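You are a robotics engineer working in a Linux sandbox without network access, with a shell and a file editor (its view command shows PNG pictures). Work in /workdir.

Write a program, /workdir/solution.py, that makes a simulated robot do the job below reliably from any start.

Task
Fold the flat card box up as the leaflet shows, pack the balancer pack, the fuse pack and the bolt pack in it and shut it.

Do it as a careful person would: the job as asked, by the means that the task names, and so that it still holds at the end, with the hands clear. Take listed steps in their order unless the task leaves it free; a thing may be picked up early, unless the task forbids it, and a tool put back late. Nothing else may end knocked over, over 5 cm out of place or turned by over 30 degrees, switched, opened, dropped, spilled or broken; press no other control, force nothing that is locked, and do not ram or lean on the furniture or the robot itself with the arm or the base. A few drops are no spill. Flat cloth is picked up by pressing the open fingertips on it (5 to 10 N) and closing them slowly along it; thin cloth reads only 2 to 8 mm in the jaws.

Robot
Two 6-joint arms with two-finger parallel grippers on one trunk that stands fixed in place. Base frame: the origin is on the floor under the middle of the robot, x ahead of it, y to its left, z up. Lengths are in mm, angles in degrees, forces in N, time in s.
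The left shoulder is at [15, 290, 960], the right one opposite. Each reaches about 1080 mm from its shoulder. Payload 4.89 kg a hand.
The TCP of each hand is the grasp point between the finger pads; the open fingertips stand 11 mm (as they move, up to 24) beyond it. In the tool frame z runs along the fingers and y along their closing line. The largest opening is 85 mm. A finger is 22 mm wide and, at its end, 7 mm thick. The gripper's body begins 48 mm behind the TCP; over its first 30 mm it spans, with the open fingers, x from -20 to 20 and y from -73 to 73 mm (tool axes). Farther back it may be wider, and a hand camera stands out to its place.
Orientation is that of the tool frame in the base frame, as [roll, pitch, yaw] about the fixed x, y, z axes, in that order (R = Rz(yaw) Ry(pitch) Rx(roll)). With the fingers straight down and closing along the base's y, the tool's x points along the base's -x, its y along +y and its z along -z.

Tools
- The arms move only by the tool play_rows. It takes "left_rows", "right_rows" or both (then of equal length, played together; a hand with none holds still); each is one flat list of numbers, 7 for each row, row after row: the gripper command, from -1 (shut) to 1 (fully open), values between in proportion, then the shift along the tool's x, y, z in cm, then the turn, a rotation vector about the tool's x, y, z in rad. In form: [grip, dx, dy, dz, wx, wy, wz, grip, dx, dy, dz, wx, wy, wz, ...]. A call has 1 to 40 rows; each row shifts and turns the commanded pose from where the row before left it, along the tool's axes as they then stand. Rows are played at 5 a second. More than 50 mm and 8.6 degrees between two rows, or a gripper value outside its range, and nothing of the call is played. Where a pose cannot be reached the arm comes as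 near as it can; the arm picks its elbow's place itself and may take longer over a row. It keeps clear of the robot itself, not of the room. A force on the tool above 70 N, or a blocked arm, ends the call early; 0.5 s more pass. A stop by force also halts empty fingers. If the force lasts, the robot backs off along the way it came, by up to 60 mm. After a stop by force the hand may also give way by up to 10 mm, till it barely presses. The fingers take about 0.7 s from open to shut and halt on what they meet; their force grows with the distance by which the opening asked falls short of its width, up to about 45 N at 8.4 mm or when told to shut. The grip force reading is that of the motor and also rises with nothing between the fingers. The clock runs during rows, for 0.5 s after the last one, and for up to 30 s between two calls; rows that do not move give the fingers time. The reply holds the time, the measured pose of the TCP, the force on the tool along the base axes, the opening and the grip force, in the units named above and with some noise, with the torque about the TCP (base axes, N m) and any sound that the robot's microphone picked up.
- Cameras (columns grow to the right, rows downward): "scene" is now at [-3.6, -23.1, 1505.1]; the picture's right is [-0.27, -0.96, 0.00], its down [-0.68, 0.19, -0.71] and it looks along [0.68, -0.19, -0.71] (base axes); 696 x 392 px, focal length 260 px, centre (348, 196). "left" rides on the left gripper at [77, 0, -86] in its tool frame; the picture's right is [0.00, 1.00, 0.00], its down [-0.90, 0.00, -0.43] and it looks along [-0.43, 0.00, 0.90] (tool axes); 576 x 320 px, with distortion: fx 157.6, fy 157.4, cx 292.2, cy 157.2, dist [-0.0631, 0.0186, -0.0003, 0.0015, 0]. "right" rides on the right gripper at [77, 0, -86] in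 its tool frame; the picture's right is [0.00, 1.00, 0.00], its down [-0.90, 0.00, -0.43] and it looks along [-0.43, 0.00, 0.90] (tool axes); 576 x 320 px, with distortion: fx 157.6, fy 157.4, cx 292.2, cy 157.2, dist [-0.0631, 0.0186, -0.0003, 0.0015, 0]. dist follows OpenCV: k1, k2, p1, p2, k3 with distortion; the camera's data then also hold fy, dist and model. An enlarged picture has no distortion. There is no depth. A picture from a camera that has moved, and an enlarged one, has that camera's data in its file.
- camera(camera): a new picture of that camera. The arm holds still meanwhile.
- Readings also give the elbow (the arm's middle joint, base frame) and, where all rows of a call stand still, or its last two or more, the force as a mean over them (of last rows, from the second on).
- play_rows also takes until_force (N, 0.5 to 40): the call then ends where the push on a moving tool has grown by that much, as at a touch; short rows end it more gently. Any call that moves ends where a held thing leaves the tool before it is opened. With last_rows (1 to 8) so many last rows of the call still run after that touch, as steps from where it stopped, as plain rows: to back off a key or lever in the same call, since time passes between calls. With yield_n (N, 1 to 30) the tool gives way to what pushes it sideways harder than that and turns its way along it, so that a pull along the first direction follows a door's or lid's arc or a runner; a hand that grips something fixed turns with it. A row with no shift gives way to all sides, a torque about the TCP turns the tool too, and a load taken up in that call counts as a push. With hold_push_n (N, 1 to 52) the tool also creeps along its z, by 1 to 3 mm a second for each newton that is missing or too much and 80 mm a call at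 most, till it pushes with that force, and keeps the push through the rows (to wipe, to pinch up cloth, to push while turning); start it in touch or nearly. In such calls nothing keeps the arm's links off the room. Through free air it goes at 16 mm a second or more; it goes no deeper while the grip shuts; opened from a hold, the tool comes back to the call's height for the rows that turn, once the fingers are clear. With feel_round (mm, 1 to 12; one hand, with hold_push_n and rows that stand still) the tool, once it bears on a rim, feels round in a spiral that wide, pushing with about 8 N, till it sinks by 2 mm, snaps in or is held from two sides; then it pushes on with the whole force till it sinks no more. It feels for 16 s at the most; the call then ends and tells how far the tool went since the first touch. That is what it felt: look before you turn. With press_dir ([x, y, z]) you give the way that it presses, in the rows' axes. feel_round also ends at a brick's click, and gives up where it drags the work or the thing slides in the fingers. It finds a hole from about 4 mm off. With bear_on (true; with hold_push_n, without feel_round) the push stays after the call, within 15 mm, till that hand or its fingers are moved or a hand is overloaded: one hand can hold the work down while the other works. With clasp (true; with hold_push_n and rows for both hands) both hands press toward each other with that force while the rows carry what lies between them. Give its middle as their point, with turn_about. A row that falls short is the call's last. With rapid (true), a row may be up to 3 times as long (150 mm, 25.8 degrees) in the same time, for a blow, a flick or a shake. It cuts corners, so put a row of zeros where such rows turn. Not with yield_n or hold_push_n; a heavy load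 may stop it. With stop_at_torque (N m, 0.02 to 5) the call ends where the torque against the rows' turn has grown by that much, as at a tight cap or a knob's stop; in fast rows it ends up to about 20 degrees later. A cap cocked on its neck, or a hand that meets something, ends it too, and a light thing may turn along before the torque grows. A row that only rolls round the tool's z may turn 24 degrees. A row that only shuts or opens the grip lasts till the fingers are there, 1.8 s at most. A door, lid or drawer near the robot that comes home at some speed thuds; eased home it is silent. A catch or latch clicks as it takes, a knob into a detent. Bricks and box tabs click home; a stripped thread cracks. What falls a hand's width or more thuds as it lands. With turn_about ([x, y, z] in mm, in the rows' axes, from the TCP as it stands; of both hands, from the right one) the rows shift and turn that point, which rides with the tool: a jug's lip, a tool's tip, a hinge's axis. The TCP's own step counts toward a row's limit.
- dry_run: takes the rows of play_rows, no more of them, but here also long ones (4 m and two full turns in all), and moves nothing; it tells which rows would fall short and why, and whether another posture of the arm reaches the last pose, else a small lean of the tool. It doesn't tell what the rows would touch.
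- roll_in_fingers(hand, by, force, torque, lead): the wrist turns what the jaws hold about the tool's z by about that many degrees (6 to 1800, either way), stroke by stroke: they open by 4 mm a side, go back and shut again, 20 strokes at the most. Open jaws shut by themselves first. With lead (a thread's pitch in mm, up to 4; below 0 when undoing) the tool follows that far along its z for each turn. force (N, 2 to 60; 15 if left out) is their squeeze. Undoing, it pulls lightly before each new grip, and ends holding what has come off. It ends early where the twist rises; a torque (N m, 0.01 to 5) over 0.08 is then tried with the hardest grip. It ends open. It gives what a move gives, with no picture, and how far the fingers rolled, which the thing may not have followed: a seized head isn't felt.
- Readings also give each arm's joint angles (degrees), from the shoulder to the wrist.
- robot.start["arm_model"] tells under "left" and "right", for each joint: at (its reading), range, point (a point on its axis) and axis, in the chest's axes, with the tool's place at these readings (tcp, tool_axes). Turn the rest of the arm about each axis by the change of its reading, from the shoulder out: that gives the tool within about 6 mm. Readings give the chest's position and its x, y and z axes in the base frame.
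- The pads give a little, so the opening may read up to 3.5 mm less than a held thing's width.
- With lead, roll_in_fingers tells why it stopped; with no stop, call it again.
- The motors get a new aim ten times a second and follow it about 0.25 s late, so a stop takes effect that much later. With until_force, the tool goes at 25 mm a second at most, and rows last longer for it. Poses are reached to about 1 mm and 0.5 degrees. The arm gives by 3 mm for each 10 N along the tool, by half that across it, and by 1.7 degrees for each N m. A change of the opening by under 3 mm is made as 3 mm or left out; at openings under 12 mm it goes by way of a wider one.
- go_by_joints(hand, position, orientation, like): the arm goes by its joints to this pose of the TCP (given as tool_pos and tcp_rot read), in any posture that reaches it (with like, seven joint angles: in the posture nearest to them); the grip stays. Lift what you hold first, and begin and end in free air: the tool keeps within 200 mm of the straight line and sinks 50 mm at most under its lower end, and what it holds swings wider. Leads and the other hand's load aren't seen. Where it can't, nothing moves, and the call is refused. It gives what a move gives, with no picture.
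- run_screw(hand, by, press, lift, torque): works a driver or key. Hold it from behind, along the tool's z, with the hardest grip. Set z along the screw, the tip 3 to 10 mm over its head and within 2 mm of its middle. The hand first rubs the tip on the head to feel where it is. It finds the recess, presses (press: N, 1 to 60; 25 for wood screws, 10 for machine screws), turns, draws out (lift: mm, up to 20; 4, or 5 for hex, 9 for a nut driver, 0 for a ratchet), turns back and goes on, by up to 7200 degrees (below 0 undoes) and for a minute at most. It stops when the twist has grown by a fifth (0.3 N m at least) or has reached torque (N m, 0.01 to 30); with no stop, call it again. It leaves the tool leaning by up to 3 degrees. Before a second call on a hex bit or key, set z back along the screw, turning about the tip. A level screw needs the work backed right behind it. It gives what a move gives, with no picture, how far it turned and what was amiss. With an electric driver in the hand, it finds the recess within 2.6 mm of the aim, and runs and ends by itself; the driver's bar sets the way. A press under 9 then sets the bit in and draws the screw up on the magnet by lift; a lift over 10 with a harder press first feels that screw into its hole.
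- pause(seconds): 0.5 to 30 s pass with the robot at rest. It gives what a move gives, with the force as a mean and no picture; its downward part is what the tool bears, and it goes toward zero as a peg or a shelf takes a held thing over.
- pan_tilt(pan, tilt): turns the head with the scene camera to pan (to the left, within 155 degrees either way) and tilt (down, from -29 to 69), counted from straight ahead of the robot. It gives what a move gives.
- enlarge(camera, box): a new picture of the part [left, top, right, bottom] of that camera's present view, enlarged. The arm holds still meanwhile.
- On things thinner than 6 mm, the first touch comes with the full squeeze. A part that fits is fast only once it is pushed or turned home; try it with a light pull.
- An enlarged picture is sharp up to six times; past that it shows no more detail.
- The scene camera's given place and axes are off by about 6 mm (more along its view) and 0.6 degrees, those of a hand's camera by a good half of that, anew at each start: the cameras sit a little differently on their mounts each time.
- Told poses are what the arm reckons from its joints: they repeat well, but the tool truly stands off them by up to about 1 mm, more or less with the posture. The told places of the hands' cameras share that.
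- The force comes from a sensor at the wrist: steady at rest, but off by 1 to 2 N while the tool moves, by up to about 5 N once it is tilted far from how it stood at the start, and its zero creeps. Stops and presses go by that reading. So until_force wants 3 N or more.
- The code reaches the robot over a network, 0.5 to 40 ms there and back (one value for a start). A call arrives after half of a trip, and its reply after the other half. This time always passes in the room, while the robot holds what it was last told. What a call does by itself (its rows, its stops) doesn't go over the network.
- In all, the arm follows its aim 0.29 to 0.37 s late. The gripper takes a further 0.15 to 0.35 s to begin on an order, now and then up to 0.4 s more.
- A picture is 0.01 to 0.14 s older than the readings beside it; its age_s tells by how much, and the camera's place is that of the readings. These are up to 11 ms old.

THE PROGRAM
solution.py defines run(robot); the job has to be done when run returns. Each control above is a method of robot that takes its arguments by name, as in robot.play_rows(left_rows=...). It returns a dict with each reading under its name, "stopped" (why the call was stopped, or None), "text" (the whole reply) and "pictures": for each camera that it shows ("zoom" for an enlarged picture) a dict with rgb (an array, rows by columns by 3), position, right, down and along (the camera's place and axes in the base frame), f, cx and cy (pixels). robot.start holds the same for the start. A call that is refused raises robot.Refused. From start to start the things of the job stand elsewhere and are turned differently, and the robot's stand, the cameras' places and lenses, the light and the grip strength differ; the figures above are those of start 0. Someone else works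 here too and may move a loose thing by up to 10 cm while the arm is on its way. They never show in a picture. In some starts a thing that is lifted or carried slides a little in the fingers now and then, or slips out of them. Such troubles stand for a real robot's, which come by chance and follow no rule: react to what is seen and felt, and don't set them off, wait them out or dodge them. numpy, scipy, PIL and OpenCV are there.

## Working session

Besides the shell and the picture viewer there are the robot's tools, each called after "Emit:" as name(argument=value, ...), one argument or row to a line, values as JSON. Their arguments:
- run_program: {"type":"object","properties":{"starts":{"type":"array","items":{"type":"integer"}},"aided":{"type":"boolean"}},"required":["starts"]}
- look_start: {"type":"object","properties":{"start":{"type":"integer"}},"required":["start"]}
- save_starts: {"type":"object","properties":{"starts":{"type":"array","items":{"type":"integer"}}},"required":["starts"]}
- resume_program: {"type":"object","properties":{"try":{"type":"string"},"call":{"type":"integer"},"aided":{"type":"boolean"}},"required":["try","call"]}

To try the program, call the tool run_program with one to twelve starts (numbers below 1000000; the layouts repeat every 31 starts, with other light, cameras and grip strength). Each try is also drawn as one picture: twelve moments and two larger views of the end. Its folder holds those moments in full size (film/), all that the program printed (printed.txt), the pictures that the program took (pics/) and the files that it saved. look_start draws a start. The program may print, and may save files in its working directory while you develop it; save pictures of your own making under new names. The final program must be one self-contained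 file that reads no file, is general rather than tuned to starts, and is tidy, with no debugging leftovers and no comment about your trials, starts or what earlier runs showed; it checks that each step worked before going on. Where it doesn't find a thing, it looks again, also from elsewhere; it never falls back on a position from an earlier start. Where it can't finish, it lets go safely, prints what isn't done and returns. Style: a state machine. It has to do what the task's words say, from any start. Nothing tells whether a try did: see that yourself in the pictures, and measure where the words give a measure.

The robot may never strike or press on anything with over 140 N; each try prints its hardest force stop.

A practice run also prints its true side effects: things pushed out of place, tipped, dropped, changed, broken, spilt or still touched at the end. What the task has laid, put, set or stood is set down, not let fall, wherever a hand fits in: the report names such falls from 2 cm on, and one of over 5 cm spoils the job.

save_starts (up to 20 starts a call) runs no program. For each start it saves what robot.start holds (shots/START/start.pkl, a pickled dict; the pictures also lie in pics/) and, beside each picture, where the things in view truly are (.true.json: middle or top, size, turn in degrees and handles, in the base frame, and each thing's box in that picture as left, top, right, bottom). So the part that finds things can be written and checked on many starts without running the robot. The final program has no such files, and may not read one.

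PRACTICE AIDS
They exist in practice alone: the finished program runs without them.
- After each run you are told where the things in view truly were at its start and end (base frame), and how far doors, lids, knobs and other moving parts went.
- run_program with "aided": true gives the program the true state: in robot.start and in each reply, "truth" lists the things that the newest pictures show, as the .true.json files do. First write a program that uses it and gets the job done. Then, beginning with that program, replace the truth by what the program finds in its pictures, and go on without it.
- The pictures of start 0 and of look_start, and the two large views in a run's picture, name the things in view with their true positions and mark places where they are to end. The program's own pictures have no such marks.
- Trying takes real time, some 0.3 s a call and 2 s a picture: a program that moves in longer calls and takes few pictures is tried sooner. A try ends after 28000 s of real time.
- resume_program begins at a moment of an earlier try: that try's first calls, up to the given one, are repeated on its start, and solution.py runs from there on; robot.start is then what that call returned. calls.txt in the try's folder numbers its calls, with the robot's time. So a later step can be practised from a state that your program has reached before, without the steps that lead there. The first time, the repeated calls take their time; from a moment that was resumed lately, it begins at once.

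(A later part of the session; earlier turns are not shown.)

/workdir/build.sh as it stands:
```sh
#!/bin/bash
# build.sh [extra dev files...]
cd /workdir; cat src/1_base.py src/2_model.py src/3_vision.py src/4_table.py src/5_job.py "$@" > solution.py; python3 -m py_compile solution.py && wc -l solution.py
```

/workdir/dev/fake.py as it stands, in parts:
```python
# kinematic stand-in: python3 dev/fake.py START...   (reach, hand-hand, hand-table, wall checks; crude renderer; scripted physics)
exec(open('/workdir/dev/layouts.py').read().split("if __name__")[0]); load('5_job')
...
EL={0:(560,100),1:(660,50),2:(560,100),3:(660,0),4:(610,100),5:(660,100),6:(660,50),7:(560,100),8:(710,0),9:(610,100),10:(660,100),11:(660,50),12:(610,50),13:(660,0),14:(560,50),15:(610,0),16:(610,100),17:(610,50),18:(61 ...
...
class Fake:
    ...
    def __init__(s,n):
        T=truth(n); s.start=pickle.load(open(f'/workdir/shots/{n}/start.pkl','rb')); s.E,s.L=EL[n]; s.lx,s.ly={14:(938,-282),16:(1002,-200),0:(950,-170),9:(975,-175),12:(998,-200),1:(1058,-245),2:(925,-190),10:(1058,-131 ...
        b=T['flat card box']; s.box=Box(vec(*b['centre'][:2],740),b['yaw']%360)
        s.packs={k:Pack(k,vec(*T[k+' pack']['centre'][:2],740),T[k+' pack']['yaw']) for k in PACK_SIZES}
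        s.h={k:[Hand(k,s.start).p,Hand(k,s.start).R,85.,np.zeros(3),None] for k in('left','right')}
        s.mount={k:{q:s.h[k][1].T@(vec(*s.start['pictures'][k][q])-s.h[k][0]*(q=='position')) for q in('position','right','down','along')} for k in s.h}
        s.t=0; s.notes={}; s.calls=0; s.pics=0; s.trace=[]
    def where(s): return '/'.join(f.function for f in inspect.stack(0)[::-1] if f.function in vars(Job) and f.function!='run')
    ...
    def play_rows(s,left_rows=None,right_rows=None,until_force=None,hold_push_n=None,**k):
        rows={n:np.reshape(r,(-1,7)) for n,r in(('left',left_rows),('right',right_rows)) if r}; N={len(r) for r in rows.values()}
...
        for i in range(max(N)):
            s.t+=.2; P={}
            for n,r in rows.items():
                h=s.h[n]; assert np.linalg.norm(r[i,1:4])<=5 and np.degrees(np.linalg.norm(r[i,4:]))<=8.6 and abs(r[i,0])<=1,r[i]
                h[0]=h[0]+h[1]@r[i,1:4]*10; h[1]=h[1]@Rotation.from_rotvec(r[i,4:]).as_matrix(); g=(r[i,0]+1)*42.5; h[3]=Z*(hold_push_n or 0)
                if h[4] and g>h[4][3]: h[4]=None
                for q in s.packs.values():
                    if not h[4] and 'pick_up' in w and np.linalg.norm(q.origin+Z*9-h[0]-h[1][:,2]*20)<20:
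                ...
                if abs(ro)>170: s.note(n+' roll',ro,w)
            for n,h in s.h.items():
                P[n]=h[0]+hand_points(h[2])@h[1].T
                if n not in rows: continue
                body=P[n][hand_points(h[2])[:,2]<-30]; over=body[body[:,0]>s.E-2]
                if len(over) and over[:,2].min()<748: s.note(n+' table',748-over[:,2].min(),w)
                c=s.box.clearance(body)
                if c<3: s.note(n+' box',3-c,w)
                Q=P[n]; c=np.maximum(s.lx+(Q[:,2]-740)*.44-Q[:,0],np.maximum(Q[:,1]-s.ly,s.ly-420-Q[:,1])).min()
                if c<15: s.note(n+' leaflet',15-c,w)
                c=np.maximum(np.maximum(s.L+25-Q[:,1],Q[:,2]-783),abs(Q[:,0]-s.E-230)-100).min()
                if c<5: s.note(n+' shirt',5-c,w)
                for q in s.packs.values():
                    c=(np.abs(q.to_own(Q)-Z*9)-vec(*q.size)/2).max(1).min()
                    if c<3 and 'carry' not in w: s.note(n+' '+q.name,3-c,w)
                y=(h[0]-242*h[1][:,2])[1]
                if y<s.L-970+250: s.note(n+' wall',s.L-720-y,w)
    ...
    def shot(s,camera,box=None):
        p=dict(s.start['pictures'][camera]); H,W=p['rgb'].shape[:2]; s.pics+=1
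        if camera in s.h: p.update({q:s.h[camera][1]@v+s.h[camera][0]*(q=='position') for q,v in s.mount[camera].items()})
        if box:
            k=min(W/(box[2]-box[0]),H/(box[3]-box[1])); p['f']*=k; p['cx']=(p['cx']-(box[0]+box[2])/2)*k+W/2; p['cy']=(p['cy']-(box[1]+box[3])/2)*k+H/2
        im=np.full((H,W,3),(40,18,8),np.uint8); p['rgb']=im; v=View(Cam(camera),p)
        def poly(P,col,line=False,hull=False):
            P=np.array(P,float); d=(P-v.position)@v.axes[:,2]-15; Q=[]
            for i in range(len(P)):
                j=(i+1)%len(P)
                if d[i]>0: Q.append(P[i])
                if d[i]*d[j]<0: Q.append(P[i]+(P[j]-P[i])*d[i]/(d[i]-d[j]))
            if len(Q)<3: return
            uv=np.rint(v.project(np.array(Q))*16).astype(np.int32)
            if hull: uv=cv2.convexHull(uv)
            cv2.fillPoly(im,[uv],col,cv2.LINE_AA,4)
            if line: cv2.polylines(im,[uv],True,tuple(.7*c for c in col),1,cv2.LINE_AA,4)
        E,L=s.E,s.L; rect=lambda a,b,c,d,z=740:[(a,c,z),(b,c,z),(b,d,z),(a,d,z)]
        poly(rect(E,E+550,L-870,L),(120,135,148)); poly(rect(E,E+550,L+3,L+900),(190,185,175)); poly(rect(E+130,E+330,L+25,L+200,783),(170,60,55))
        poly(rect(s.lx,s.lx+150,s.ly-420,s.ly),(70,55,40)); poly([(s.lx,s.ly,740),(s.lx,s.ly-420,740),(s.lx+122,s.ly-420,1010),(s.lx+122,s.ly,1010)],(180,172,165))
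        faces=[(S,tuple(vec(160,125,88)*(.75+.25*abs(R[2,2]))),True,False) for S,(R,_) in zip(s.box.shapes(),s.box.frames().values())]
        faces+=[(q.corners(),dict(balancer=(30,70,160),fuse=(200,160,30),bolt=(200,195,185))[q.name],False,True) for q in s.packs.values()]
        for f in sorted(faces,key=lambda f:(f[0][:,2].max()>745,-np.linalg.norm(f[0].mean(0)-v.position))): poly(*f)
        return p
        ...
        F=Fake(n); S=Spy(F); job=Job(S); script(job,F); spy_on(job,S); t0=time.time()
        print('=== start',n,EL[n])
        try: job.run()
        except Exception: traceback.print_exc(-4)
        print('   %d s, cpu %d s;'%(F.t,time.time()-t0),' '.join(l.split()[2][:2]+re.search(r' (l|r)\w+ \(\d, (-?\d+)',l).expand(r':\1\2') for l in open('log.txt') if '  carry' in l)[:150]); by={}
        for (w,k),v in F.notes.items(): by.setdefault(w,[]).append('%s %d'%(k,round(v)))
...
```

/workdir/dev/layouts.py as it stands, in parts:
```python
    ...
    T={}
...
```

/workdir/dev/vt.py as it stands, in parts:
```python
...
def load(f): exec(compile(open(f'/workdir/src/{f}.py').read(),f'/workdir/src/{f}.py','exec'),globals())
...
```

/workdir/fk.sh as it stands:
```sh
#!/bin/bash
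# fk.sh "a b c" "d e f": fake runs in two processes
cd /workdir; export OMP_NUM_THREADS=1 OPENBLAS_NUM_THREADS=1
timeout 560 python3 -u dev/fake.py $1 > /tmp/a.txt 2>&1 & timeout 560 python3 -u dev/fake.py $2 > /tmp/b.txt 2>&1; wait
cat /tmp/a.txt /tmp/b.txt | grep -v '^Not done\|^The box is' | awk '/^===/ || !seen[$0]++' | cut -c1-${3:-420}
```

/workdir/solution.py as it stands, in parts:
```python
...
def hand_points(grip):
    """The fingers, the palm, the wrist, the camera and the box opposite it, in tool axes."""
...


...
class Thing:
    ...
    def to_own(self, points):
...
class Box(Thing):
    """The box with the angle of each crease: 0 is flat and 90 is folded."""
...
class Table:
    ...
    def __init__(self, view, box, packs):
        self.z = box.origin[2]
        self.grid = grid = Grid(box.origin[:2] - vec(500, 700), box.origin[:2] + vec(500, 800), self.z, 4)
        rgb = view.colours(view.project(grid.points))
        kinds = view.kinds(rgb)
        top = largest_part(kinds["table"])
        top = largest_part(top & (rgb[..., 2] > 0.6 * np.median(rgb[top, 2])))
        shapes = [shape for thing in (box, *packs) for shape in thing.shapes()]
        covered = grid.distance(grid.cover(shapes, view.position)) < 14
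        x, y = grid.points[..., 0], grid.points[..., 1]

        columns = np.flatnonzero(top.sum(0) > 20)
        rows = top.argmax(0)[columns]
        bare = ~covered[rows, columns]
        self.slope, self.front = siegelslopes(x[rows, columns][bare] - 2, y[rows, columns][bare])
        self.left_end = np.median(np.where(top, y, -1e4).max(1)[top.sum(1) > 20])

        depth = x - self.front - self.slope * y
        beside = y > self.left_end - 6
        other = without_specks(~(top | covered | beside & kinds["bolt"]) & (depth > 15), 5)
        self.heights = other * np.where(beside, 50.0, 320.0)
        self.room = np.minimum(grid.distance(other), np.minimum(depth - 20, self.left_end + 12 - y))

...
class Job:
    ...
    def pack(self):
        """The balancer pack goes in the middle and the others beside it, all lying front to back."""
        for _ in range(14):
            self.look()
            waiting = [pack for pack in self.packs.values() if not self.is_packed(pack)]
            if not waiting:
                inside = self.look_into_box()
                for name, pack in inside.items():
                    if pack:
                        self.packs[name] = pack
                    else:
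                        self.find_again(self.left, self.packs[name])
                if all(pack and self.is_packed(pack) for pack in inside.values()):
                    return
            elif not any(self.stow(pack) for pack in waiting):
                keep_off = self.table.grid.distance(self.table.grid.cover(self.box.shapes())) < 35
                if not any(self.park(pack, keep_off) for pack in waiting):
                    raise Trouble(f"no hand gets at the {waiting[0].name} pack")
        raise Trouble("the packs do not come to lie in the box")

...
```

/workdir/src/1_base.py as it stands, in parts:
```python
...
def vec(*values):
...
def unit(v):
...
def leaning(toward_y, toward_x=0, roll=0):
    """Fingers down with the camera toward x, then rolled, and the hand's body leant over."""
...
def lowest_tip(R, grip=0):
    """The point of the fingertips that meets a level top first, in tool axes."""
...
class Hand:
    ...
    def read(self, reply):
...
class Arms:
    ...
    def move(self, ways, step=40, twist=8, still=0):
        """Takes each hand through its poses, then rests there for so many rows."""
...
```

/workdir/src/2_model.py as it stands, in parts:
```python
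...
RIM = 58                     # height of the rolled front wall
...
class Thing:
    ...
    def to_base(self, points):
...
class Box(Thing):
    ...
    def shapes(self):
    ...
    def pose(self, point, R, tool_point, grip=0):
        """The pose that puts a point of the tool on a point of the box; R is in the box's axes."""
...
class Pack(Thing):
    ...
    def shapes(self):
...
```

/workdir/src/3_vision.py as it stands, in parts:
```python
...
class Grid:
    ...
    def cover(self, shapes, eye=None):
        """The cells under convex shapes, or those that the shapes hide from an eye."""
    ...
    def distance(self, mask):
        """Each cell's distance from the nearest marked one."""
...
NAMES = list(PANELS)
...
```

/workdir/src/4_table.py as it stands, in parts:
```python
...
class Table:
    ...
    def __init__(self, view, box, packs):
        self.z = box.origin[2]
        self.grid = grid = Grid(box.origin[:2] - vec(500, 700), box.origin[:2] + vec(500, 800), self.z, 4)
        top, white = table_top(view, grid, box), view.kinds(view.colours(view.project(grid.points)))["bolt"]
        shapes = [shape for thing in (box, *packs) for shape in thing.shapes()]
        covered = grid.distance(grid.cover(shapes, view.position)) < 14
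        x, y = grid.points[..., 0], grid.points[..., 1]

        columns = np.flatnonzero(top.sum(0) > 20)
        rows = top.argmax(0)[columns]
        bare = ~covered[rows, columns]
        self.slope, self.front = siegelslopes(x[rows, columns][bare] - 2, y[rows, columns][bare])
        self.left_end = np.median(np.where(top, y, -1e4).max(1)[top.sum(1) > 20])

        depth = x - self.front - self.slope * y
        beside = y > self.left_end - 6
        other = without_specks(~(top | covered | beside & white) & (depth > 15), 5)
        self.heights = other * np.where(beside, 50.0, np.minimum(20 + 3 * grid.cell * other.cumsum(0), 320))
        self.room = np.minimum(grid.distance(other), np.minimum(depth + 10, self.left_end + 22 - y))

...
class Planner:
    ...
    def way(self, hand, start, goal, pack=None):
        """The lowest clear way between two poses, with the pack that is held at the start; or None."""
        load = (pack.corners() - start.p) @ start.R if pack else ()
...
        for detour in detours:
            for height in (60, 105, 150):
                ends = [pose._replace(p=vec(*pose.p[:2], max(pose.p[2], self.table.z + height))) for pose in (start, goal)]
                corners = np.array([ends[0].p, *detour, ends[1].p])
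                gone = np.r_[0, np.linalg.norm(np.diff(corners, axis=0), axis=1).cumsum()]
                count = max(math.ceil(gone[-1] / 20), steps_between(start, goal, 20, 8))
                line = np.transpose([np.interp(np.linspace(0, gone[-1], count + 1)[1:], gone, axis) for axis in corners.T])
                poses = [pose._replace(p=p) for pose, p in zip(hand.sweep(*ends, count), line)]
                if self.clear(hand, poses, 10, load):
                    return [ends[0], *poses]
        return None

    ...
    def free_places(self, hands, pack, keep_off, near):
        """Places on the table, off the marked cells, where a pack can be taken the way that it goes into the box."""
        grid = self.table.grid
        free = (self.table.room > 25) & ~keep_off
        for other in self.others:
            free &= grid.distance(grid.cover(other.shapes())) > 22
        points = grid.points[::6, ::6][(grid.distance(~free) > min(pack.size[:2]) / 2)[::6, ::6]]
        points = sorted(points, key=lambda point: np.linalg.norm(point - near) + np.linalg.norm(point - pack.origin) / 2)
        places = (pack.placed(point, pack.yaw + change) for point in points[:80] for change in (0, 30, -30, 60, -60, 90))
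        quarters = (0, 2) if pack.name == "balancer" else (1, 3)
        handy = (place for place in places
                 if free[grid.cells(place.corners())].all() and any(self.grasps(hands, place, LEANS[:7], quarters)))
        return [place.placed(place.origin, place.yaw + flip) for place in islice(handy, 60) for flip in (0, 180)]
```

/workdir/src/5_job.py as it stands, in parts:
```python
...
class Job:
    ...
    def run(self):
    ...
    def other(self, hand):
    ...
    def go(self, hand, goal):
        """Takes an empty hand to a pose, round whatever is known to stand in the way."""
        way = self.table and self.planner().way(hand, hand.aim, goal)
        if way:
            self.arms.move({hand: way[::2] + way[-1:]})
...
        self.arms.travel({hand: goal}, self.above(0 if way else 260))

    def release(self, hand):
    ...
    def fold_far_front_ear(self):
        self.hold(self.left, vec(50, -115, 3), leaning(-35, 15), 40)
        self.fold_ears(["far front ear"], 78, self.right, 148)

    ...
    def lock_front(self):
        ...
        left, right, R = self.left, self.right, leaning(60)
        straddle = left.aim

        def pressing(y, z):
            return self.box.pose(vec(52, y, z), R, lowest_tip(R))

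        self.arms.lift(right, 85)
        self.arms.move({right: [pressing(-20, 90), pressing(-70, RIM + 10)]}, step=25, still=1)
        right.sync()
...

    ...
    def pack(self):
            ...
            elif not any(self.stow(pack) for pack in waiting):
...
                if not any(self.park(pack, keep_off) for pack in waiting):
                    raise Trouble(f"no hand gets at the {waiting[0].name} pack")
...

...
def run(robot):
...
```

View /workdir/v/m.png

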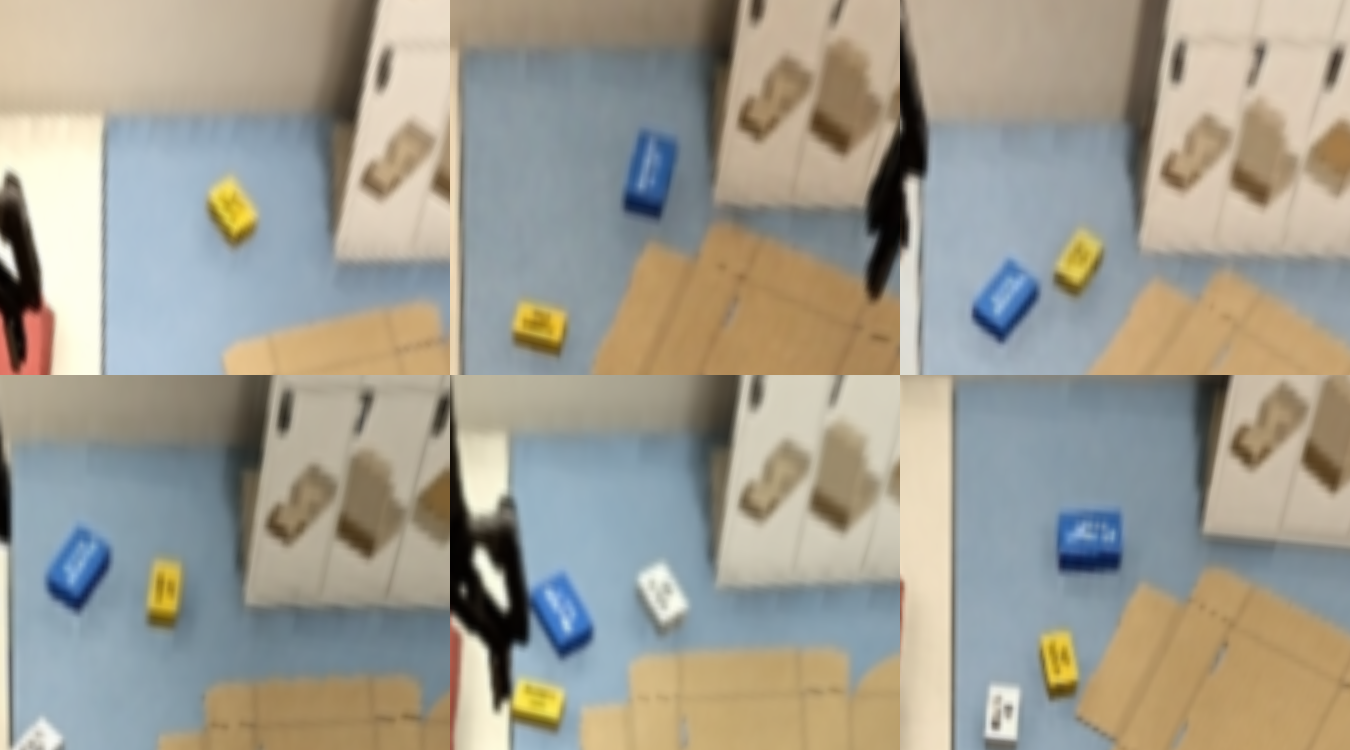

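```bash
cd /workdir && python3 - <<'EOF'
p='src/4_table.py'; s=open(p).read()
s=s.replace("other * np.where(beside, 50.0, 320.0)","other * np.where(beside, 50.0, np.minimum(20 + 3 * grid.cell * other.cumsum(0), 320))")
a=s.index('        detours = '); b=s.index('        for detour in detours')
s=s[:a]+'''        nearer = [pose.p + unit(hand.shoulder - pose.p) * 120 + Z * 40 for pose in (start, goal)]
        over_box = [self.box.to_base(point) for point in ((-190, 0, 120), (0, -40, 150), (0, -40, 260))]
        detours = [[], *[[point] for point in nearer + over_box], [nearer[0], over_box[2]], [over_box[2], nearer[1]]]
'''+s[b:]
s=s.replace("points[:120]","points[:80]")
open(p,'w').write(s)
p='src/5_job.py'; s=open(p).read()
s=s.replace('''                keep_off = self.table.grid.distance(self.table.grid.cover(self.box.shapes())) < 35
''','''                grid, lid = self.table.grid, self.box.shapes()[NAMES.index("lid")]
                keep_off = (grid.distance(grid.cover(self.box.shapes())) < 30) | (grid.distance(grid.cover([lid])) < 110)
''')
s=s.replace('''        if way:
            self.arms.move({hand: way[::2] + way[-1:]})
''','''        if way:
            self.arms.move({hand: way[::2] + way[-1:]})
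        else: print('NOWAY', hand.name, hand.aim.p.round(), goal.p.round())
''')
open(p,'w').write(s)
p='dev/fake.py'; s=open(p).read()
s=s.replace("s.E,s.L=EL[n]\n","s.E,s.L=EL[n]; s.lx,s.ly={14:(938,-282),16:(1002,-200),0:(950,-170),9:(975,-175),12:(998,-200),1:(1058,-245),2:(925,-190),10:(1058,-131),19:(1045,-120)}.get(n,(s.E+385,s.L-280))\n")
s=s.replace("np.maximum(s.E+365+(Q[:,2]-740)*.25-Q[:,0],np.maximum(Q[:,1]-(s.L-270),s.L-720-Q[:,1]))","np.maximum(s.lx+(Q[:,2]-740)*.44-Q[:,0],np.maximum(Q[:,1]-s.ly,s.ly-420-Q[:,1]))")
s=s.replace("[(E+365,L-270,740),(E+365,L-720,740),(E+440,L-720,1040),(E+440,L-270,1040)],(180,172,165))","rect(s.lx,s.lx+150,s.ly-420,s.ly),(70,55,40)); poly([(s.lx,s.ly,740),(s.lx,s.ly-420,740),(s.lx+122,s.ly-420,1010),(s.lx+122,s.ly,1010)],(180,172,165))")
s=s.replace("        try: job.run()","        print('=== start',n,EL[n])\n        try: job.run()").replace("print('=== start',n,EL[n],'%d s,","print('   %d s,")
s=s.replace("s.calls+=1;","s.calls+=1; assert s.calls<400;")
open(p,'w').write(s)
EOF
sed -i 's/python3 dev/python3 -u dev/g' fk.sh; ./fk.sh "0 1 2 3 4 5 6 7 8 9" "10 11 12 13 14 15 16 17 18 19" | grep -v 'box [0-4]$\|wall [0-9]$'
```

```text
=== start 0 (560, 100)
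   521 s, cpu 15 s; ba:l8 fu:r8 bo:l0
   fold_far_front_ear/fold_ears/fold_until/fold_ear/crease : hands 6
   close_front/lock_front : hands 18
=== start 1 (660, 50)
   550 s, cpu 22 s; fu:r0 bo:l0 ba:r25 fu:r8 bo:l0
=== start 2 (560, 100)
   549 s, cpu 14 s; ba:l0 fu:l0 bo:r0 bo:l0
   close_front/roll_front : left balancer 0
=== start 3 (660, 0)
NOWAY right [ 811. -172.  845.] [ 938. -560.  817.]
   552 s, cpu 25 s; fu:r0 bo:r0 ba:r34 fu:r0 bo:r8 bo:r8
   close_front/lock_front : hands 19
=== start 4 (610, 100)
   539 s, cpu 15 s; fu:l0 ba:r25 fu:l0 bo:r0
=== start 5 (660, 100)
   542 s, cpu 23 s; ba:r8 fu:l0 ba:l8 fu:l0 bo:l15
   close_front/roll_front : left fuse 1
=== start 6 (660, 50)
NOWAY right [ 807. -170.  845.] [ 701. -647.  799.]
   570 s, cpu 26 s; ba:l0 bo:r0 ba:l8 fu:r15 bo:r8
   lay_out/park/carry/set_down : left shirt 0
   lay_out/park/carry : left stretch 812
   lay_out/park/carry/stand_clear/go : left stretch 812
=== start 7 (560, 100)
   521 s, cpu 14 s; ba:l0 fu:l0 bo:l0
=== start 8 (710, 0)
NOWAY right [ 808. -104.  845.] [ 995. -587.  804.]
NOWAY right [ 850. -113.  845.] [ 972. -653.  803.]
Could not pack the three packs: the packs do not come to lie in the box
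Traceback (most recent call last):
  File "/workdir/src/1_base.py", line 241, in feel
    return bool(self.play({hand: subdivide(hand.aim, [pose], step, 8)[:40]}, until_force=force))
                ~~~~~~~~~^^^^^^^^^^^^^^^^^^^^^^^^^^^^^^^^^^^^^^^^^^^^^^^^^^^^^^^^^^^^^^^^^^^^^^
  File "/workdir/src/1_base.py", line 209, in play
    reply = self.robot.play_rows(**options)
  File "<string>", line 24, in call
  File "/workdir/dev/fake.py", line 26, in play_rows
    assert len(N)==1 and 1<=max(N)<=40; s.calls+=1; assert s.calls<400; s.t+=.5; w=s.where()
                                                           ^^^^^^^^^^^
AssertionError
   781 s, cpu 221 s; ba:r25 fu:r15 bo:r8 ba:r25 fu:r15 fu:r25 bo:r8 bo:r0 bo:r0 bo:r0 bo:r0 bo:r0 bo:r0 bo:r0 bo:r0 bo:r0 bo:r0 bo:r0 bo:r0 bo:r0 bo:r0 bo:r0 bo:r0 bo:r0 b
   fold_far_front_ear/fold_ears/fold_until/fold_ear/crease : hands 16
   pack/park/carry/go : right stretch 846
   pack/stow/carry/go : right stretch 818
=== start 9 (610, 100)
   540 s, cpu 16 s; ba:l34 bo:l0 fu:r25 fu:r0
=== start 10 (660, 100)
   542 s, cpu 17 s; ba:l15 fu:l0 bo:r15 bo:r0
=== start 11 (660, 50)
   566 s, cpu 25 s; fu:l0 bo:l0 ba:r15 ba:r25 fu:l0 bo:r0
   close_front/roll_front : left fuse 2
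=== start 12 (610, 50)
   565 s, cpu 15 s; ba:r15 bo:r-35 fu:l0 fu:l0 bo:r8 bo:r0
   pack/park/carry/stand_clear/go : right stretch 815
=== start 13 (660, 0)
Could not pack the three packs: no hand gets at the bolt pack
   474 s, cpu 302 s; fu:r0 bo:r0 ba:r15 fu:r0
   lay_out/slide : left stretch 812
=== start 14 (560, 50)
   547 s, cpu 16 s; ba:l0 bo:l0 fu:r15 fu:l0
   close_front/roll_front : left balancer 2
=== start 15 (610, 0)
   571 s, cpu 17 s; fu:r0 bo:r0 ba:l34 ba:r34 fu:l0 fu:l25 bo:r0
=== start 16 (610, 100)
   528 s, cpu 16 s; ba:r25 fu:l0 bo:l0
   pack/stow/carry : left stretch 812
   pack/stow/carry/go : left stretch 812
=== start 17 (610, 50)
   544 s, cpu 18 s; ba:l0 fu:r0 bo:r25 bo:r34 bo:l0
=== start 18 (610, 100)
   522 s, cpu 16 s; ba:r25 fu:l0 bo:l0
   pack/stow/carry/pick_up : left shirt 1
=== start 19 (660, 100)
   543 s, cpu 20 s; fu:l0 ba:l0 fu:l0 bo:r25
   lay_out/slide : left stretch 811
```

```bash
cd /workdir
cat > dev/near.py <<'EOF'
exec(open('/workdir/dev/vt.py').read())
from scipy.spatial import cKDTree
tr=pickle.load(open(sys.argv[1]+'/trace.pkl','rb')); best={}
for w,h,b in tr:
    Q={n:hand_points(v[2]) for n,v in h.items()}; P={n:h[n][0]+Q[n]@h[n][1].T for n in h}
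    d,i=cKDTree(P['left']).query(P['right']); j=d.argmin(); B=Box(*b)
    if d[j]<best.get(w,(30,))[0]: best[w]=(round(d[j]),'L',Q['left'][i[j]].round(),'R',Q['right'][j].round(),'at',B.to_own(P['right'][j]).round(),'tcps',B.to_own(h['left'][0]).round(),B.to_own(h['right'][0]).round())
for w,v in best.items(): print(w,*v)
EOF
python3 dev/near.py /tmp/f0; ./fk.sh 8 13 >/dev/null & sleep 1; cat dev/e12.py | head -30; pkill -f fake.py
```

```text
fold_far_front_ear/fold_ears/fold_until/fold_ear/crease 14 L [ -6. -62. -65.] R [102.  17. -81.] at [  51. -105.  121.] tcps [  45. -124.   27.] [-51. -88.  40.]
close_front/lock_front 2 L [ 60. -17. -81.] R [  7.  27. -14.] at [ 59. -54. 116.] tcps [ -0. -71.  36.] [ 52. -53.  85.]
def run(robot):
    b=Bot(robot); b.T['flat card box']={'centre':(697,-217,741)}
    B=truebox(b)
    def look():
        zs(b,B.p(0,-70,30),70); print('    ',[b.T[k]['now'] for k in ('front wall','wall top','inner wall','right side')],b.last['left_gripper_width'],b.last['left_gripper_force'],b.F('left'))
    release(b,'right',70)
    R=B.R@lean(60); o=R@low(R)
    b.move(right=[(B.p(55,-20,90)-o,R),(B.p(55,-70,68)-o,R)],step=20,still=2,say='over'); look()
    for z in (56,50,47):
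        b.move(right=[(B.p(55,-70,z)-o,R)],step=3,still=2,say='press'); look()
    for g in (7,4,0):
        b.move(left=[(None,None,g)],right=[(B.p(55,-70,47)-o,R)],still=6); look()
    for z in (44,38):
        b.move(right=[(B.p(55,-70,z)-o,R)],step=3,still=2,say='press'); look()
    b.move(right=[(B.p(55,-70,68)-o,R),(B.p(55,30,100)-o,R)],step=20,still=2,say='over'); look()
    b.move(left=[(None,None,30)],still=4,say='open'); look()Terminated                 timeout 560 python3 -u dev/fake.py $2 > /tmp/b.txt 2>&1
```

```bash
cd /workdir && python3 - <<'EOF'
p='src/5_job.py'; s=open(p).read()
s=s.replace("vec(50, -115, 3), leaning(-35, 15)","vec(45, -160, 3), leaning(-30, 10)")
s=s.replace("self.box.pose(vec(52, y, z), R, lowest_tip(R))","self.box.pose(vec(-71, y, z), R, lowest_tip(R))")
s=s.replace("[pressing(-20, 90), pressing(-70, RIM + 10)]","[pressing(10, 85), pressing(-70, RIM + 10)]")
open(p,'w').write(s)
EOF
./fk.sh 9 1 | grep -v 'box [0-4]$\|wall [0-9]$'; python3 dev/near.py /tmp/f9; ./build.sh dev/spy.py
```

```text
=== start 9 (610, 100)
   540 s, cpu 15 s; ba:l34 bo:l0 fu:r25 fu:r0
   close_front/lock_front : hands 13
=== start 1 (660, 50)
   550 s, cpu 21 s; fu:r0 bo:l0 ba:r25 fu:r8 bo:l0
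fold_far_front_ear/fold_ears/fold_until/fold_ear/crease 24 L [ -6. -62. -65.] R [102.  17. -81.] at [  36. -125.  121.] tcps [  38. -167.   27.] [ -66. -108.   40.]
close_front/lock_front 7 L [-57. -17. -81.] R [  7.  27. -14.] at [-64. -54. 116.] tcps [ -0. -71.  36.] [-71. -53.  85.]
1650 solution.py
```

Emit:
run_program(
  starts=[9],
  aided=true,
)

```text
start 9: the program ran to its end; ended at 747 s after 318 calls; force stops 0; side effects: none; picture: runs/039_start9/film.png
truly, at the start (base frame, mm): flat card box middle [741.0, -273.0, 741.0], turned -177.0 degrees; balancer pack middle [1004.0, 16.0, 749.0], turned 147.0 degrees; flat card box inside top [741.0, -275.0, 743.0], turned -177.0 degrees; fuse pack middle [975.0, -87.0, 748.0], turned -7.0 degrees; bolt pack middle [786.0, 66.0, 748.0], turned -43.0 degrees; flat card box right lid wing middle [646.0, -481.0, 741.0], turned to 0.0 degrees (shut 90.0, open 0.0); flat card box right back ear middle [628.0, -380.0, 741.0], turned to 0.0 degrees (shut 90.0, open 0.0); flat card box lid middle [753.0, -471.0, 741.0], turned to -0.0 degrees (shut 90.0, open 0.0); flat card box back wall middle [747.0, -375.0, 741.0], turned to -0.0 degrees (shut 90.0, open 0.0); flat card box lid flap middle [759.0, -563.0, 741.0], turned to 0.0 degrees (shut 90.0, open 0.0); flat card box right side middle [622.0, -280.0, 741.0], turned to -0.0 degrees (shut 90.0, open 0.0); flat card box left lid wing middle [861.0, -468.0, 741.0], turned to 0.0 degrees (shut 90.0, open 0.0); flat card box left back ear middle [866.0, -366.0, 741.0], turned to 0.0 degrees (shut 90.0, open 0.0); flat card box left side middle [860.0, -266.0, 741.0], turned to -0.0 degrees (shut 90.0, open 0.0); flat card box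 right front ear middle [616.0, -181.0, 741.0], turned to -0.0 degrees (shut 90.0, open 0.0); flat card box front wall middle [735.0, -172.0, 741.0], turned to -0.0 degrees (shut 90.0, open 0.0)
truly, at the end (base frame, mm): flat card box middle [680.0, -166.0, 742.0], turned 180.0 degrees; balancer pack middle [1004.0, 16.0, 749.0], turned 147.0 degrees; flat card box inside top [680.0, -168.0, 743.0], turned 180.0 degrees; fuse pack middle [975.0, -87.0, 748.0], turned -7.0 degrees; bolt pack middle [786.0, 66.0, 748.0], turned -43.0 degrees; flat card box right lid wing middle [595.0, -368.0, 762.0], turned to 95.5 degrees (shut 90.0, open 0.0); flat card box lid flap middle [680.0, -446.0, 761.0], turned to 56.4 degrees (shut 90.0, open 0.0); flat card box lid middle [680.0, -364.0, 742.0], turned to -0.0 degrees (shut 90.0, open 0.0); folded red t-shirt middle [840.0, 253.0, 771.0], turned -89.0 degrees; flat card box right back ear middle [617.0, -238.0, 770.0], turned to 87.3 degrees (shut 90.0, open 0.0); folded red t-shirt middle [844.0, 246.0, 750.0], turned -91.0 degrees
truly, parts that move: flat card box right lid wing turns from 90 (shut) to 0 (open) degrees: 0 at the start, 0 to 163.8 on the way, 95.5 at the end; flat card box right back ear turns from 90 (shut) to 0 (open) degrees: 0 at the start, -16.8 to 164.7 on the way, 87.3 at the end; flat card box lid turns from 90 (shut) to 0 (open) degrees: -0 at the start, -0 to 1.1 on the way, -0 at the end; flat card box back wall turns from 90 (shut) to 0 (open) degrees: -0 at the start, -1.1 to 2.5 on the way, 0 at the end; flat card box lid flap turns from 90 (shut) to 0 (open) degrees: 0 at the start, 0 to 100 on the way, 56.4 at the end; flat card box right side turns from 90 (shut) to 0 (open) degrees: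 -0 at the start, -0 to 142.3 on the way, 88.8 at the end; flat card box left lid wing turns from 90 (shut) to 0 (open) degrees: 0 at the start, 0 to 158.1 on the way, 92.5 at the end; flat card box left back ear turns from 90 (shut) to 0 (open) degrees: 0 at the start, -20.8 to 159.4 on the way, 92.4 at the end
Could not roll the front wall over and lock it: the front wall sprang open again
Could not roll the front wall over and lock it: the box is not to be seen in the shape that it should have
Could not roll the front wall over and lock it: the front wall sprang open again
Could not raise the back wall: the right hand fell short of its goal
Could not raise the back wall: the right hand fell short of its goal
Could not raise the back wall: the right hand fell short of its goal
Could not raise the back wall: the right hand fell short of its goal
Not done: raise the back wall; pack the three packs; shut the lid
```

```bash
cd /workdir; cut -c1-170 runs/039_start9/log.txt; ls runs/039_start9/pics | wc -l; grep -n 'raise_back' runs/039_start9/moves.txt | head -8 | cut -c1-200
```

```text
0 == find the box and the packs  t=0
6   box [ 739.7 -263.8] 182.9 err [-1.3  9.2] -0.1 z 740.6 E 621.7 slope 0.0 L 104
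6 == check the head's camera against the flat box  t=11
16   box [ 740.7 -274.6] 183.6 err [-0.3 -1.6] 0.6 z 740.6 E 618.7 slope 0.0 L 93
16 == lay the flat box along the table's edge  t=0
16   slide -> [ 688.7 -274. ] 180.0
23   look [ 689.9 -274.4] 181.1 err [-0.1 -1.4] 0.1 s0.99
23 == check all cameras against the flat box  t=0
43   box [ 689.6 -273.7] 181.4 err [-0.4 -0.7] 0.4 z 740.6 E 617.0 slope -0.3 L 94
43 == fold the sides up  t=0
44   look [ 689.6 -273.8] 181.4 err [-0.4 -0.8] 0.4 s0.99 ns -0(0) fs -0
46   look [ 689.6 -273.7] 181.4 err [-0.4 -0.7] 0.4 s0.99
64   look [ 689.3 -275. ] 181.0 err [-0.7 -1. ] -0.0 s0.93 ns 82(83) fs 82(83) ffe 0(-8)
64 == fold the back ears in  t=0
76   look [ 689.5 -275.1] 180.4 err [-0.5 -1.1] 0.4 s0.96 fbe 95(93) nbe 83(82) ffe 0(-8)
83   look [ 689.9 -275.2] 180.4 err [-1.1 -1.2] 0.4 s0.97 nbe 88(87) fbe 95(93) ffe 0(-8)
83 == fold the far front ear in  t=0
86   look [ 689.2 -274.7] 180.4 err [-0.8 -0.7] 0.4 s0.99 ffe 0(-8)
95   look [ 689.1 -274.7] 180.5 err [-0.9 -0.7] 0.5 s0.99 ffe 83(84)
95 == fold the near front ear in  t=0
99   look [ 689.2 -274.5] 180.5 err [-0.8 -0.5] 0.5 s0.98
108   look [ 690.8 -274.9] 180.5 err [-1.2 -0.9] 0.5 s0.98 nfe 85(86)
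108 == roll the front wall over and lock it  t=0
113   look [ 691.2 -275.3] 180.5 err [-0.8 -0.3] 0.5 s0.98 wt 12(8) iw 23(28)
131    STOP stopped in row 5 (left hand): the held thing left the tool; the commanded pose is now the measured one close_front/lock_front
135   look [ 692.  -247.7] 180.6 err [-1.  -0.7] 0.6 s0.90 ns 83 fs 84(84) nfe 94(86) ffe 97(84) fw 39(51) wt 90(9) iw 90(78)
136   look [ 691.8 -247.8] 180.7 err [-1.2 -0.8] 0.7 s0.99 wt 22(9) iw 65(78) fw 49(51) nfe 93(86) ffe 97(84)
136   TROUBLE the front wall sprang open again @ 
143 == roll the front wall over and lock it  t=341
146   look [ 691.7 -247.6] 180.6 err [-1.3 -0.6] 0.6 s0.98 wt 22(9) iw 65(78) nfe 93(86) ffe 97(84)
169    look FAILED the box is not to be seen in the shape that it should have
169   look [ 691.7 -247.6] 180.6 err [  -1.3 -107.6] -0.4 TILT 16 s0.30 ns 83(88) fs 84(88) nfe 93(89) ffe 97(89) fw 90(88) wt 90(51) iw 90(98)
169   TROUBLE the box is not to be seen in the shape that it should have @ 
176 == roll the front wall over and lock it  t=415
181   look [ 691.8 -158.2] 180.9 err [-1.2 -1.2] -0.1 s0.89 fw 93(52) wt 90(39) iw 90(76) nfe 92(85) ffe 97(84)
183   look [ 691.7 -158.3] 180.9 err [-1.3 -1.3] -0.1 s0.90 fw 93(52) wt 90(39) iw 90(76) nfe 92(85) ffe 97(84)
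204   look [ 693.  -158.9] 181.2 err [-2.  -0.9] 0.2 s0.83 ns 84 fs 85(85) nfe 97(87) ffe 90(84) fw 42(51) wt 90(38) iw 90(77)
205   look [ 692.8 -159. ] 181.3 err [-2.2 -1. ] 0.3 s0.99 wt 43(38) iw 71(77) fw 49(51) nfe 96(87)
205   TROUBLE the front wall sprang open again @ 
212 == roll the front wall over and lock it  t=486
215   look [ 692.9 -159. ] 181.2 err [-2.1 -1. ] 0.2 s0.98 iw 71(77) nfe 96(87)
232    heard click, click close_front/lock_front
236   look [ 695.7 -158. ] 181.8 err [-1.3 -1. ] 0.8 s0.99 ns 88 fs 89(89) nfe 84(90) ffe 94(90) fw 89(90) wt 90(79) iw 90(100)
236 == fold the lid's wings and flap  t=0
236   slide -> [ 673.8 -165.7] 180.3
243   look [ 674.9 -165.8] 180.3 err [-2.1 -0.8] 0.3 s0.98 wt 90(79) iw 90(100)
246   look [ 675.  -165.8] 180.3 err [-2.  -0.8] 0.3 s0.97 wt 90(79) iw 90(100)
264   look [ 676.9 -166.7] 180.0 err [-1.1 -0.7] 0.0 s0.92 nW 94(96) fW 93(92) wt 90(79) iw 90(100)
273   look [ 676.3 -166.1] 180.2 err [-1.7 -0.1] 0.2 s0.92 flap 53(56) wt 91(79) iw 90(100)
273 == raise the back wall  t=0
276   look [ 676.3 -165.9] 180.1 err [-1.7  0.1] 0.1 s0.98 wt 91(79) iw 90(100)
279   TROUBLE the right hand fell short of its goal @ 
285 == raise the back wall  t=668
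287   look [ 676.8 -166. ] 180.2 err [-1.2 -0. ] 0.2 s0.98 wt 91(79) iw 90(100)
290   TROUBLE the right hand fell short of its goal @ 
296 == raise the back wall  t=694
298   look [ 677.4 -166.1] 180.3 err [-1.6 -0.1] 0.3 s0.98 wt 91(79) iw 90(100) ffe 97(90)
301   TROUBLE the right hand fell short of its goal @ 
307 == raise the back wall  t=721
309   look [ 678.  -166.3] 180.3 err [-1.  -0.3] 0.3 s0.98 wt 91(79) iw 90(100) ffe 97(90)
312   TROUBLE the right hand fell short of its goal @ 
318 == end t=747 cpu=16
108
227:275 raise_back_wall/hold/travel L* [ 675 -173  857] w0.0 F[ 0 -3  0] R [ 677 -514  853] w0.0 F[0 0 0]  
228:277 raise_back_wall/hold L* [ 677 -173  769] w0.0 F[ 0 -2  0] R [ 678 -515  853] w0.0 F[0 0 0]  
229:278 raise_back_wall/hold/bear L* [ 677 -173  768] w0.0 F[-8  2 29] R [ 677 -515  854] w0.0 F[0 0 0]  
230:279 raise_back_wall/travel L [ 677 -173  768] w0.0 F[-10   2  35] R* [ 536 -374  791] w0.0 F[0 1 0]  
237:286 raise_back_wall/hold/travel L* [ 675 -173  857] w0.0 F[ 0 -2  0] R [ 399 -539 1002] w0.0 F[0 0 0]  
238:288 raise_back_wall/hold L* [ 677 -174  769] w0.0 F[ 0 -2  0] R [ 399 -539 1002] w0.0 F[0 0 0]  
239:289 raise_back_wall/hold/bear L* [ 677 -173  769] w0.0 F[-7  2 29] R [ 398 -538 1002] w0.0 F[0 0 0]  
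240:290 raise_back_wall/travel L [ 678 -173  769] w0.0 F[-9  2 35] R* [ 538 -374  790] w0.0 F[0 0 0]  
```

```bash
cd /workdir && awk '($1>=65&&$1<=83)||($1>=216&&$1<=236)' runs/039_start9/moves.txt | cut -c1-150 | sed 's/  */ /g'; cat dev/e15.py; grep -h -A1 'close\|jaw' runs/022*/printed.txt | cut -c1-150 | tail -12
```

```text
65 fold_until/fold_ear/travel L [ 689 -231 764] w0.0 F[-6 0 38] R* [ 832 -385 780] w0.0 F[0 0 0] 
66 fold_until/fold_ear/crease L [ 689 -231 764] w0.0 F[-7 2 38] R* [ 756 -308 781] w0.0 F[-1 0 0] 
67 fold_until/fold_ear/crease L [ 689 -231 764] w0.0 F[-7 2 39] R* [ 756 -308 781] w0.0 F[-1 -1 1] 
68 fold_until/fold_ear/crease L [ 689 -231 764] w0.0 F[-7 2 39] R* [ 748 -374 781] w0.0 F[0 0 0] 
69 fold_ears/fold_until/fold_ear L [ 689 -231 764] w0.0 F[-7 1 38] R* [ 749 -374 856] w0.0 F[0 0 0] 
70 fold_until/fold_ear/travel L [ 689 -231 764] w0.0 F[-7 -1 40] R* [ 550 -390 781] w0.0 F[0 0 0] 
71 fold_until/fold_ear/crease L [ 689 -231 764] w0.0 F[-6 -1 40] R* [ 624 -311 781] w0.0 F[ 0 -1 0] 
72 fold_until/fold_ear/crease L [ 689 -231 764] w0.0 F[-6 -1 40] R* [ 624 -311 781] w0.0 F[ 1 -1 0] 
73 fold_until/fold_ear/crease L [ 689 -231 764] w0.0 F[-6 -2 40] R* [ 635 -377 782] w0.0 F[2 0 4] 
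74 fold_ears/fold_until/fold_ear L [ 689 -231 764] w0.0 F[-5 -2 40] R* [ 634 -377 856] w0.0 F[0 0 0] 
75 fold_until/step_aside/travel L [ 689 -231 764] w0.0 F[-7 -1 40] R* [ 653 -517 881] w0.0 F[0 0 0] 
77 fold_until/fold_ear/travel L [ 689 -231 764] w0.0 F[-6 -1 40] R* [ 548 -388 780] w0.0 F[0 0 1] 
78 fold_until/fold_ear/crease L [ 689 -231 764] w0.0 F[-6 -2 40] R* [ 620 -308 781] w0.0 F[1 0 0] 
79 fold_until/fold_ear/crease L [ 689 -231 764] w0.0 F[-6 -2 40] R* [ 620 -308 781] w0.0 F[1 0 0] 
80 fold_until/fold_ear/crease L [ 689 -231 764] w0.0 F[-5 -2 39] R* [ 636 -373 783] w0.0 F[2 1 6] 
81 fold_ears/fold_until/fold_ear L [ 689 -231 764] w0.0 F[-5 -2 40] R* [ 635 -373 855] w0.0 F[0 0 0] 
82 fold_until/step_aside/travel L [ 689 -231 764] w0.0 F[-5 -2 40] R* [ 651 -515 881] w0.0 F[1 0 0] 
216 close_front/hand_over/hold L [650 11 882] w0.0 F[ 0 -1 0] R* [ 694 -219 766] w0.0 F[ 2 -2 0] 
217 hand_over/hold/bear L [649 11 883] w0.0 F[ 0 -1 0] R* [ 694 -219 764] w0.0 F[-7 0 32] 
218 close_front/roll_front/travel L* [691 -35 801] w46.5 F[ 1 -5 -1] R [ 695 -219 764] w0.0 F[-6 0 35] 
219 close_front/roll_front L* [691 -95 819] w46.8 F[-1 -1 0] R [ 695 -220 764] w0.0 F[-5 0 34] 
220 close_front/roll_front L* [ 692 -106 783] w47.1 F[0 2 3] R [ 696 -220 764] w0.0 F[-4 0 34] 
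221 close_front/roll_front L* [690 -94 771] w28.5 F[ 1 -11 -2] R [ 696 -217 764] w0.0 F[-3 7 35] 
222 close_front/roll_front L* [691 -88 774] w12.9 F[-1 2 0] R [ 696 -218 764] w0.0 F[-2 5 35] 
223 close_front/lock_front/lift L [692 -89 776] w11.1 F[0 0 0] R* [ 694 -218 835] w0.0 F[ 2 -2 0] 
224 close_front/lock_front L [692 -89 776] w10.8 F[0 0 0] R* [ 763 -105 826] w0.0 F[ 2 -3 -1] 
225 close_front/lock_front L* [691 -88 777] w9.3 F[0 0 0] R [ 763 -105 826] w0.0 F[ 2 -3 -1] 
226 close_front/lock_front L [690 -88 775] w9.3 F[-1 0 -1] R* [ 764 -106 815] w0.0 F[ 1 -3 27] 
227 close_front/lock_front L [691 -88 778] w9.3 F[0 0 0] R* [ 763 -105 826] w0.0 F[ 2 -2 -1] 
228 close_front/lock_front L* [691 -88 777] w9.3 F[0 1 1] R [ 763 -105 826] w0.0 F[ 2 -2 -1] 
229 close_front/lock_front L [691 -88 774] w9.3 F[ 4 0 -2] R* [ 763 -107 815] w0.0 F[-6 -5 36] 
230 close_front/lock_front L [691 -88 777] w9.6 F[1 0 1] R* [ 763 -105 826] w0.0 F[ 2 -2 -1] 
231 close_front/lock_front L* [691 -88 777] w9.3 F[0 0 1] R [ 763 -105 826] w0.0 F[ 2 -3 -1] 
232 close_front/lock_front L [691 -87 774] w9.3 F[ 4 0 -1] R* [ 764 -107 814] w0.0 F[-6 -5 41] click, click 
233 close_front/lock_front L [691 -88 777] w9.3 F[0 0 0] R* [ 762 -105 826] w0.0 F[ 2 -2 -1] 
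234 close_front/lock_front L* [691 -88 777] w30.3 F[0 0 0] R* [ 766 -265 878] w0.0 F[ 2 -2 -1] 
235 close_front/lock_front L* [690 3 877] w30.3 F[0 0 0] R [ 766 -264 878] w0.0 F[ 2 -2 -1] 
def run(robot):
    b=Bot(robot); b.T['flat card box']={'centre':(697,-200,741)}; b.g['left']=0
    b.move(left=[(b.cmd['left'][0]+A(-27,0,0),None)],step=10,still=2)
    B=truebox(b)
    b.move(right=[(B.p(0,200,150),B.R@lean(0))])
    ear(b,B,'right',-1,1,lean(0),164); ear(b,B,'right',1,1,lean(0),164)
    b.move(right=[(B.p(100,200,150),B.R@lean(0))]); B=truebox(b)
    def look():
        zs(b,B.p(0,80,70),170); print('    a,l,f,w,w,e,e',[b.T[k]['now'] for k in ('back wall','lid','lid flap','right lid wing','left lid wing','right back ear','left back ear') if k in b.T],b.T['flat card box']['centre'],b.T['flat card box']['tilt'])
    R=frame([-.78,-.35,-.5],[1,0,0])
    def lid(a,l,r,x=76,gap=0): return touch(B,'lid',dict(back=a,lid=l),r,x,R,gap)
    p=lid(0,0,70,gap=6)[0]
    b.move(right=[(p+B.d(35,30,110),B.R@R,0),(p+B.d(30,0,0),None),(p,None)],step=20,still=1,say='in'); look()
    for a0,a1 in ((0,30),(30,60),(60,88)):
        b.move(right=[lid(a,min(a/3,8),70-a/3) for a in np.linspace(a0,a1,8)],step=20,still=1,say='raise'); look()
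    for a0,a1 in ((8,35),(35,62)):
        b.move(right=[lid(88,l,42,np.interp(l,[8,35],[76,0])) for l in np.linspace(a0,a1,8)],step=20,still=1,say='close'); look()
    p,Q=b.cmd['left']
    b.move(left=[(p,Q,30)],right=[(None,None)],still=4)
    b.move(left=[(p-Q[:,2]*120,Q,30)],right=[(None,None)],step=20); look()
    for a0,a1 in ((62,72),(72,82),(82,90),(90,100)):
        b.move(right=[lid(89,a,42,0) for a in np.linspace(a0,a1,6)],step=20,still=1,say='close'); look()
    b.move(right=[(None,None)],still=25)
    up(b,'right',100); look()
```

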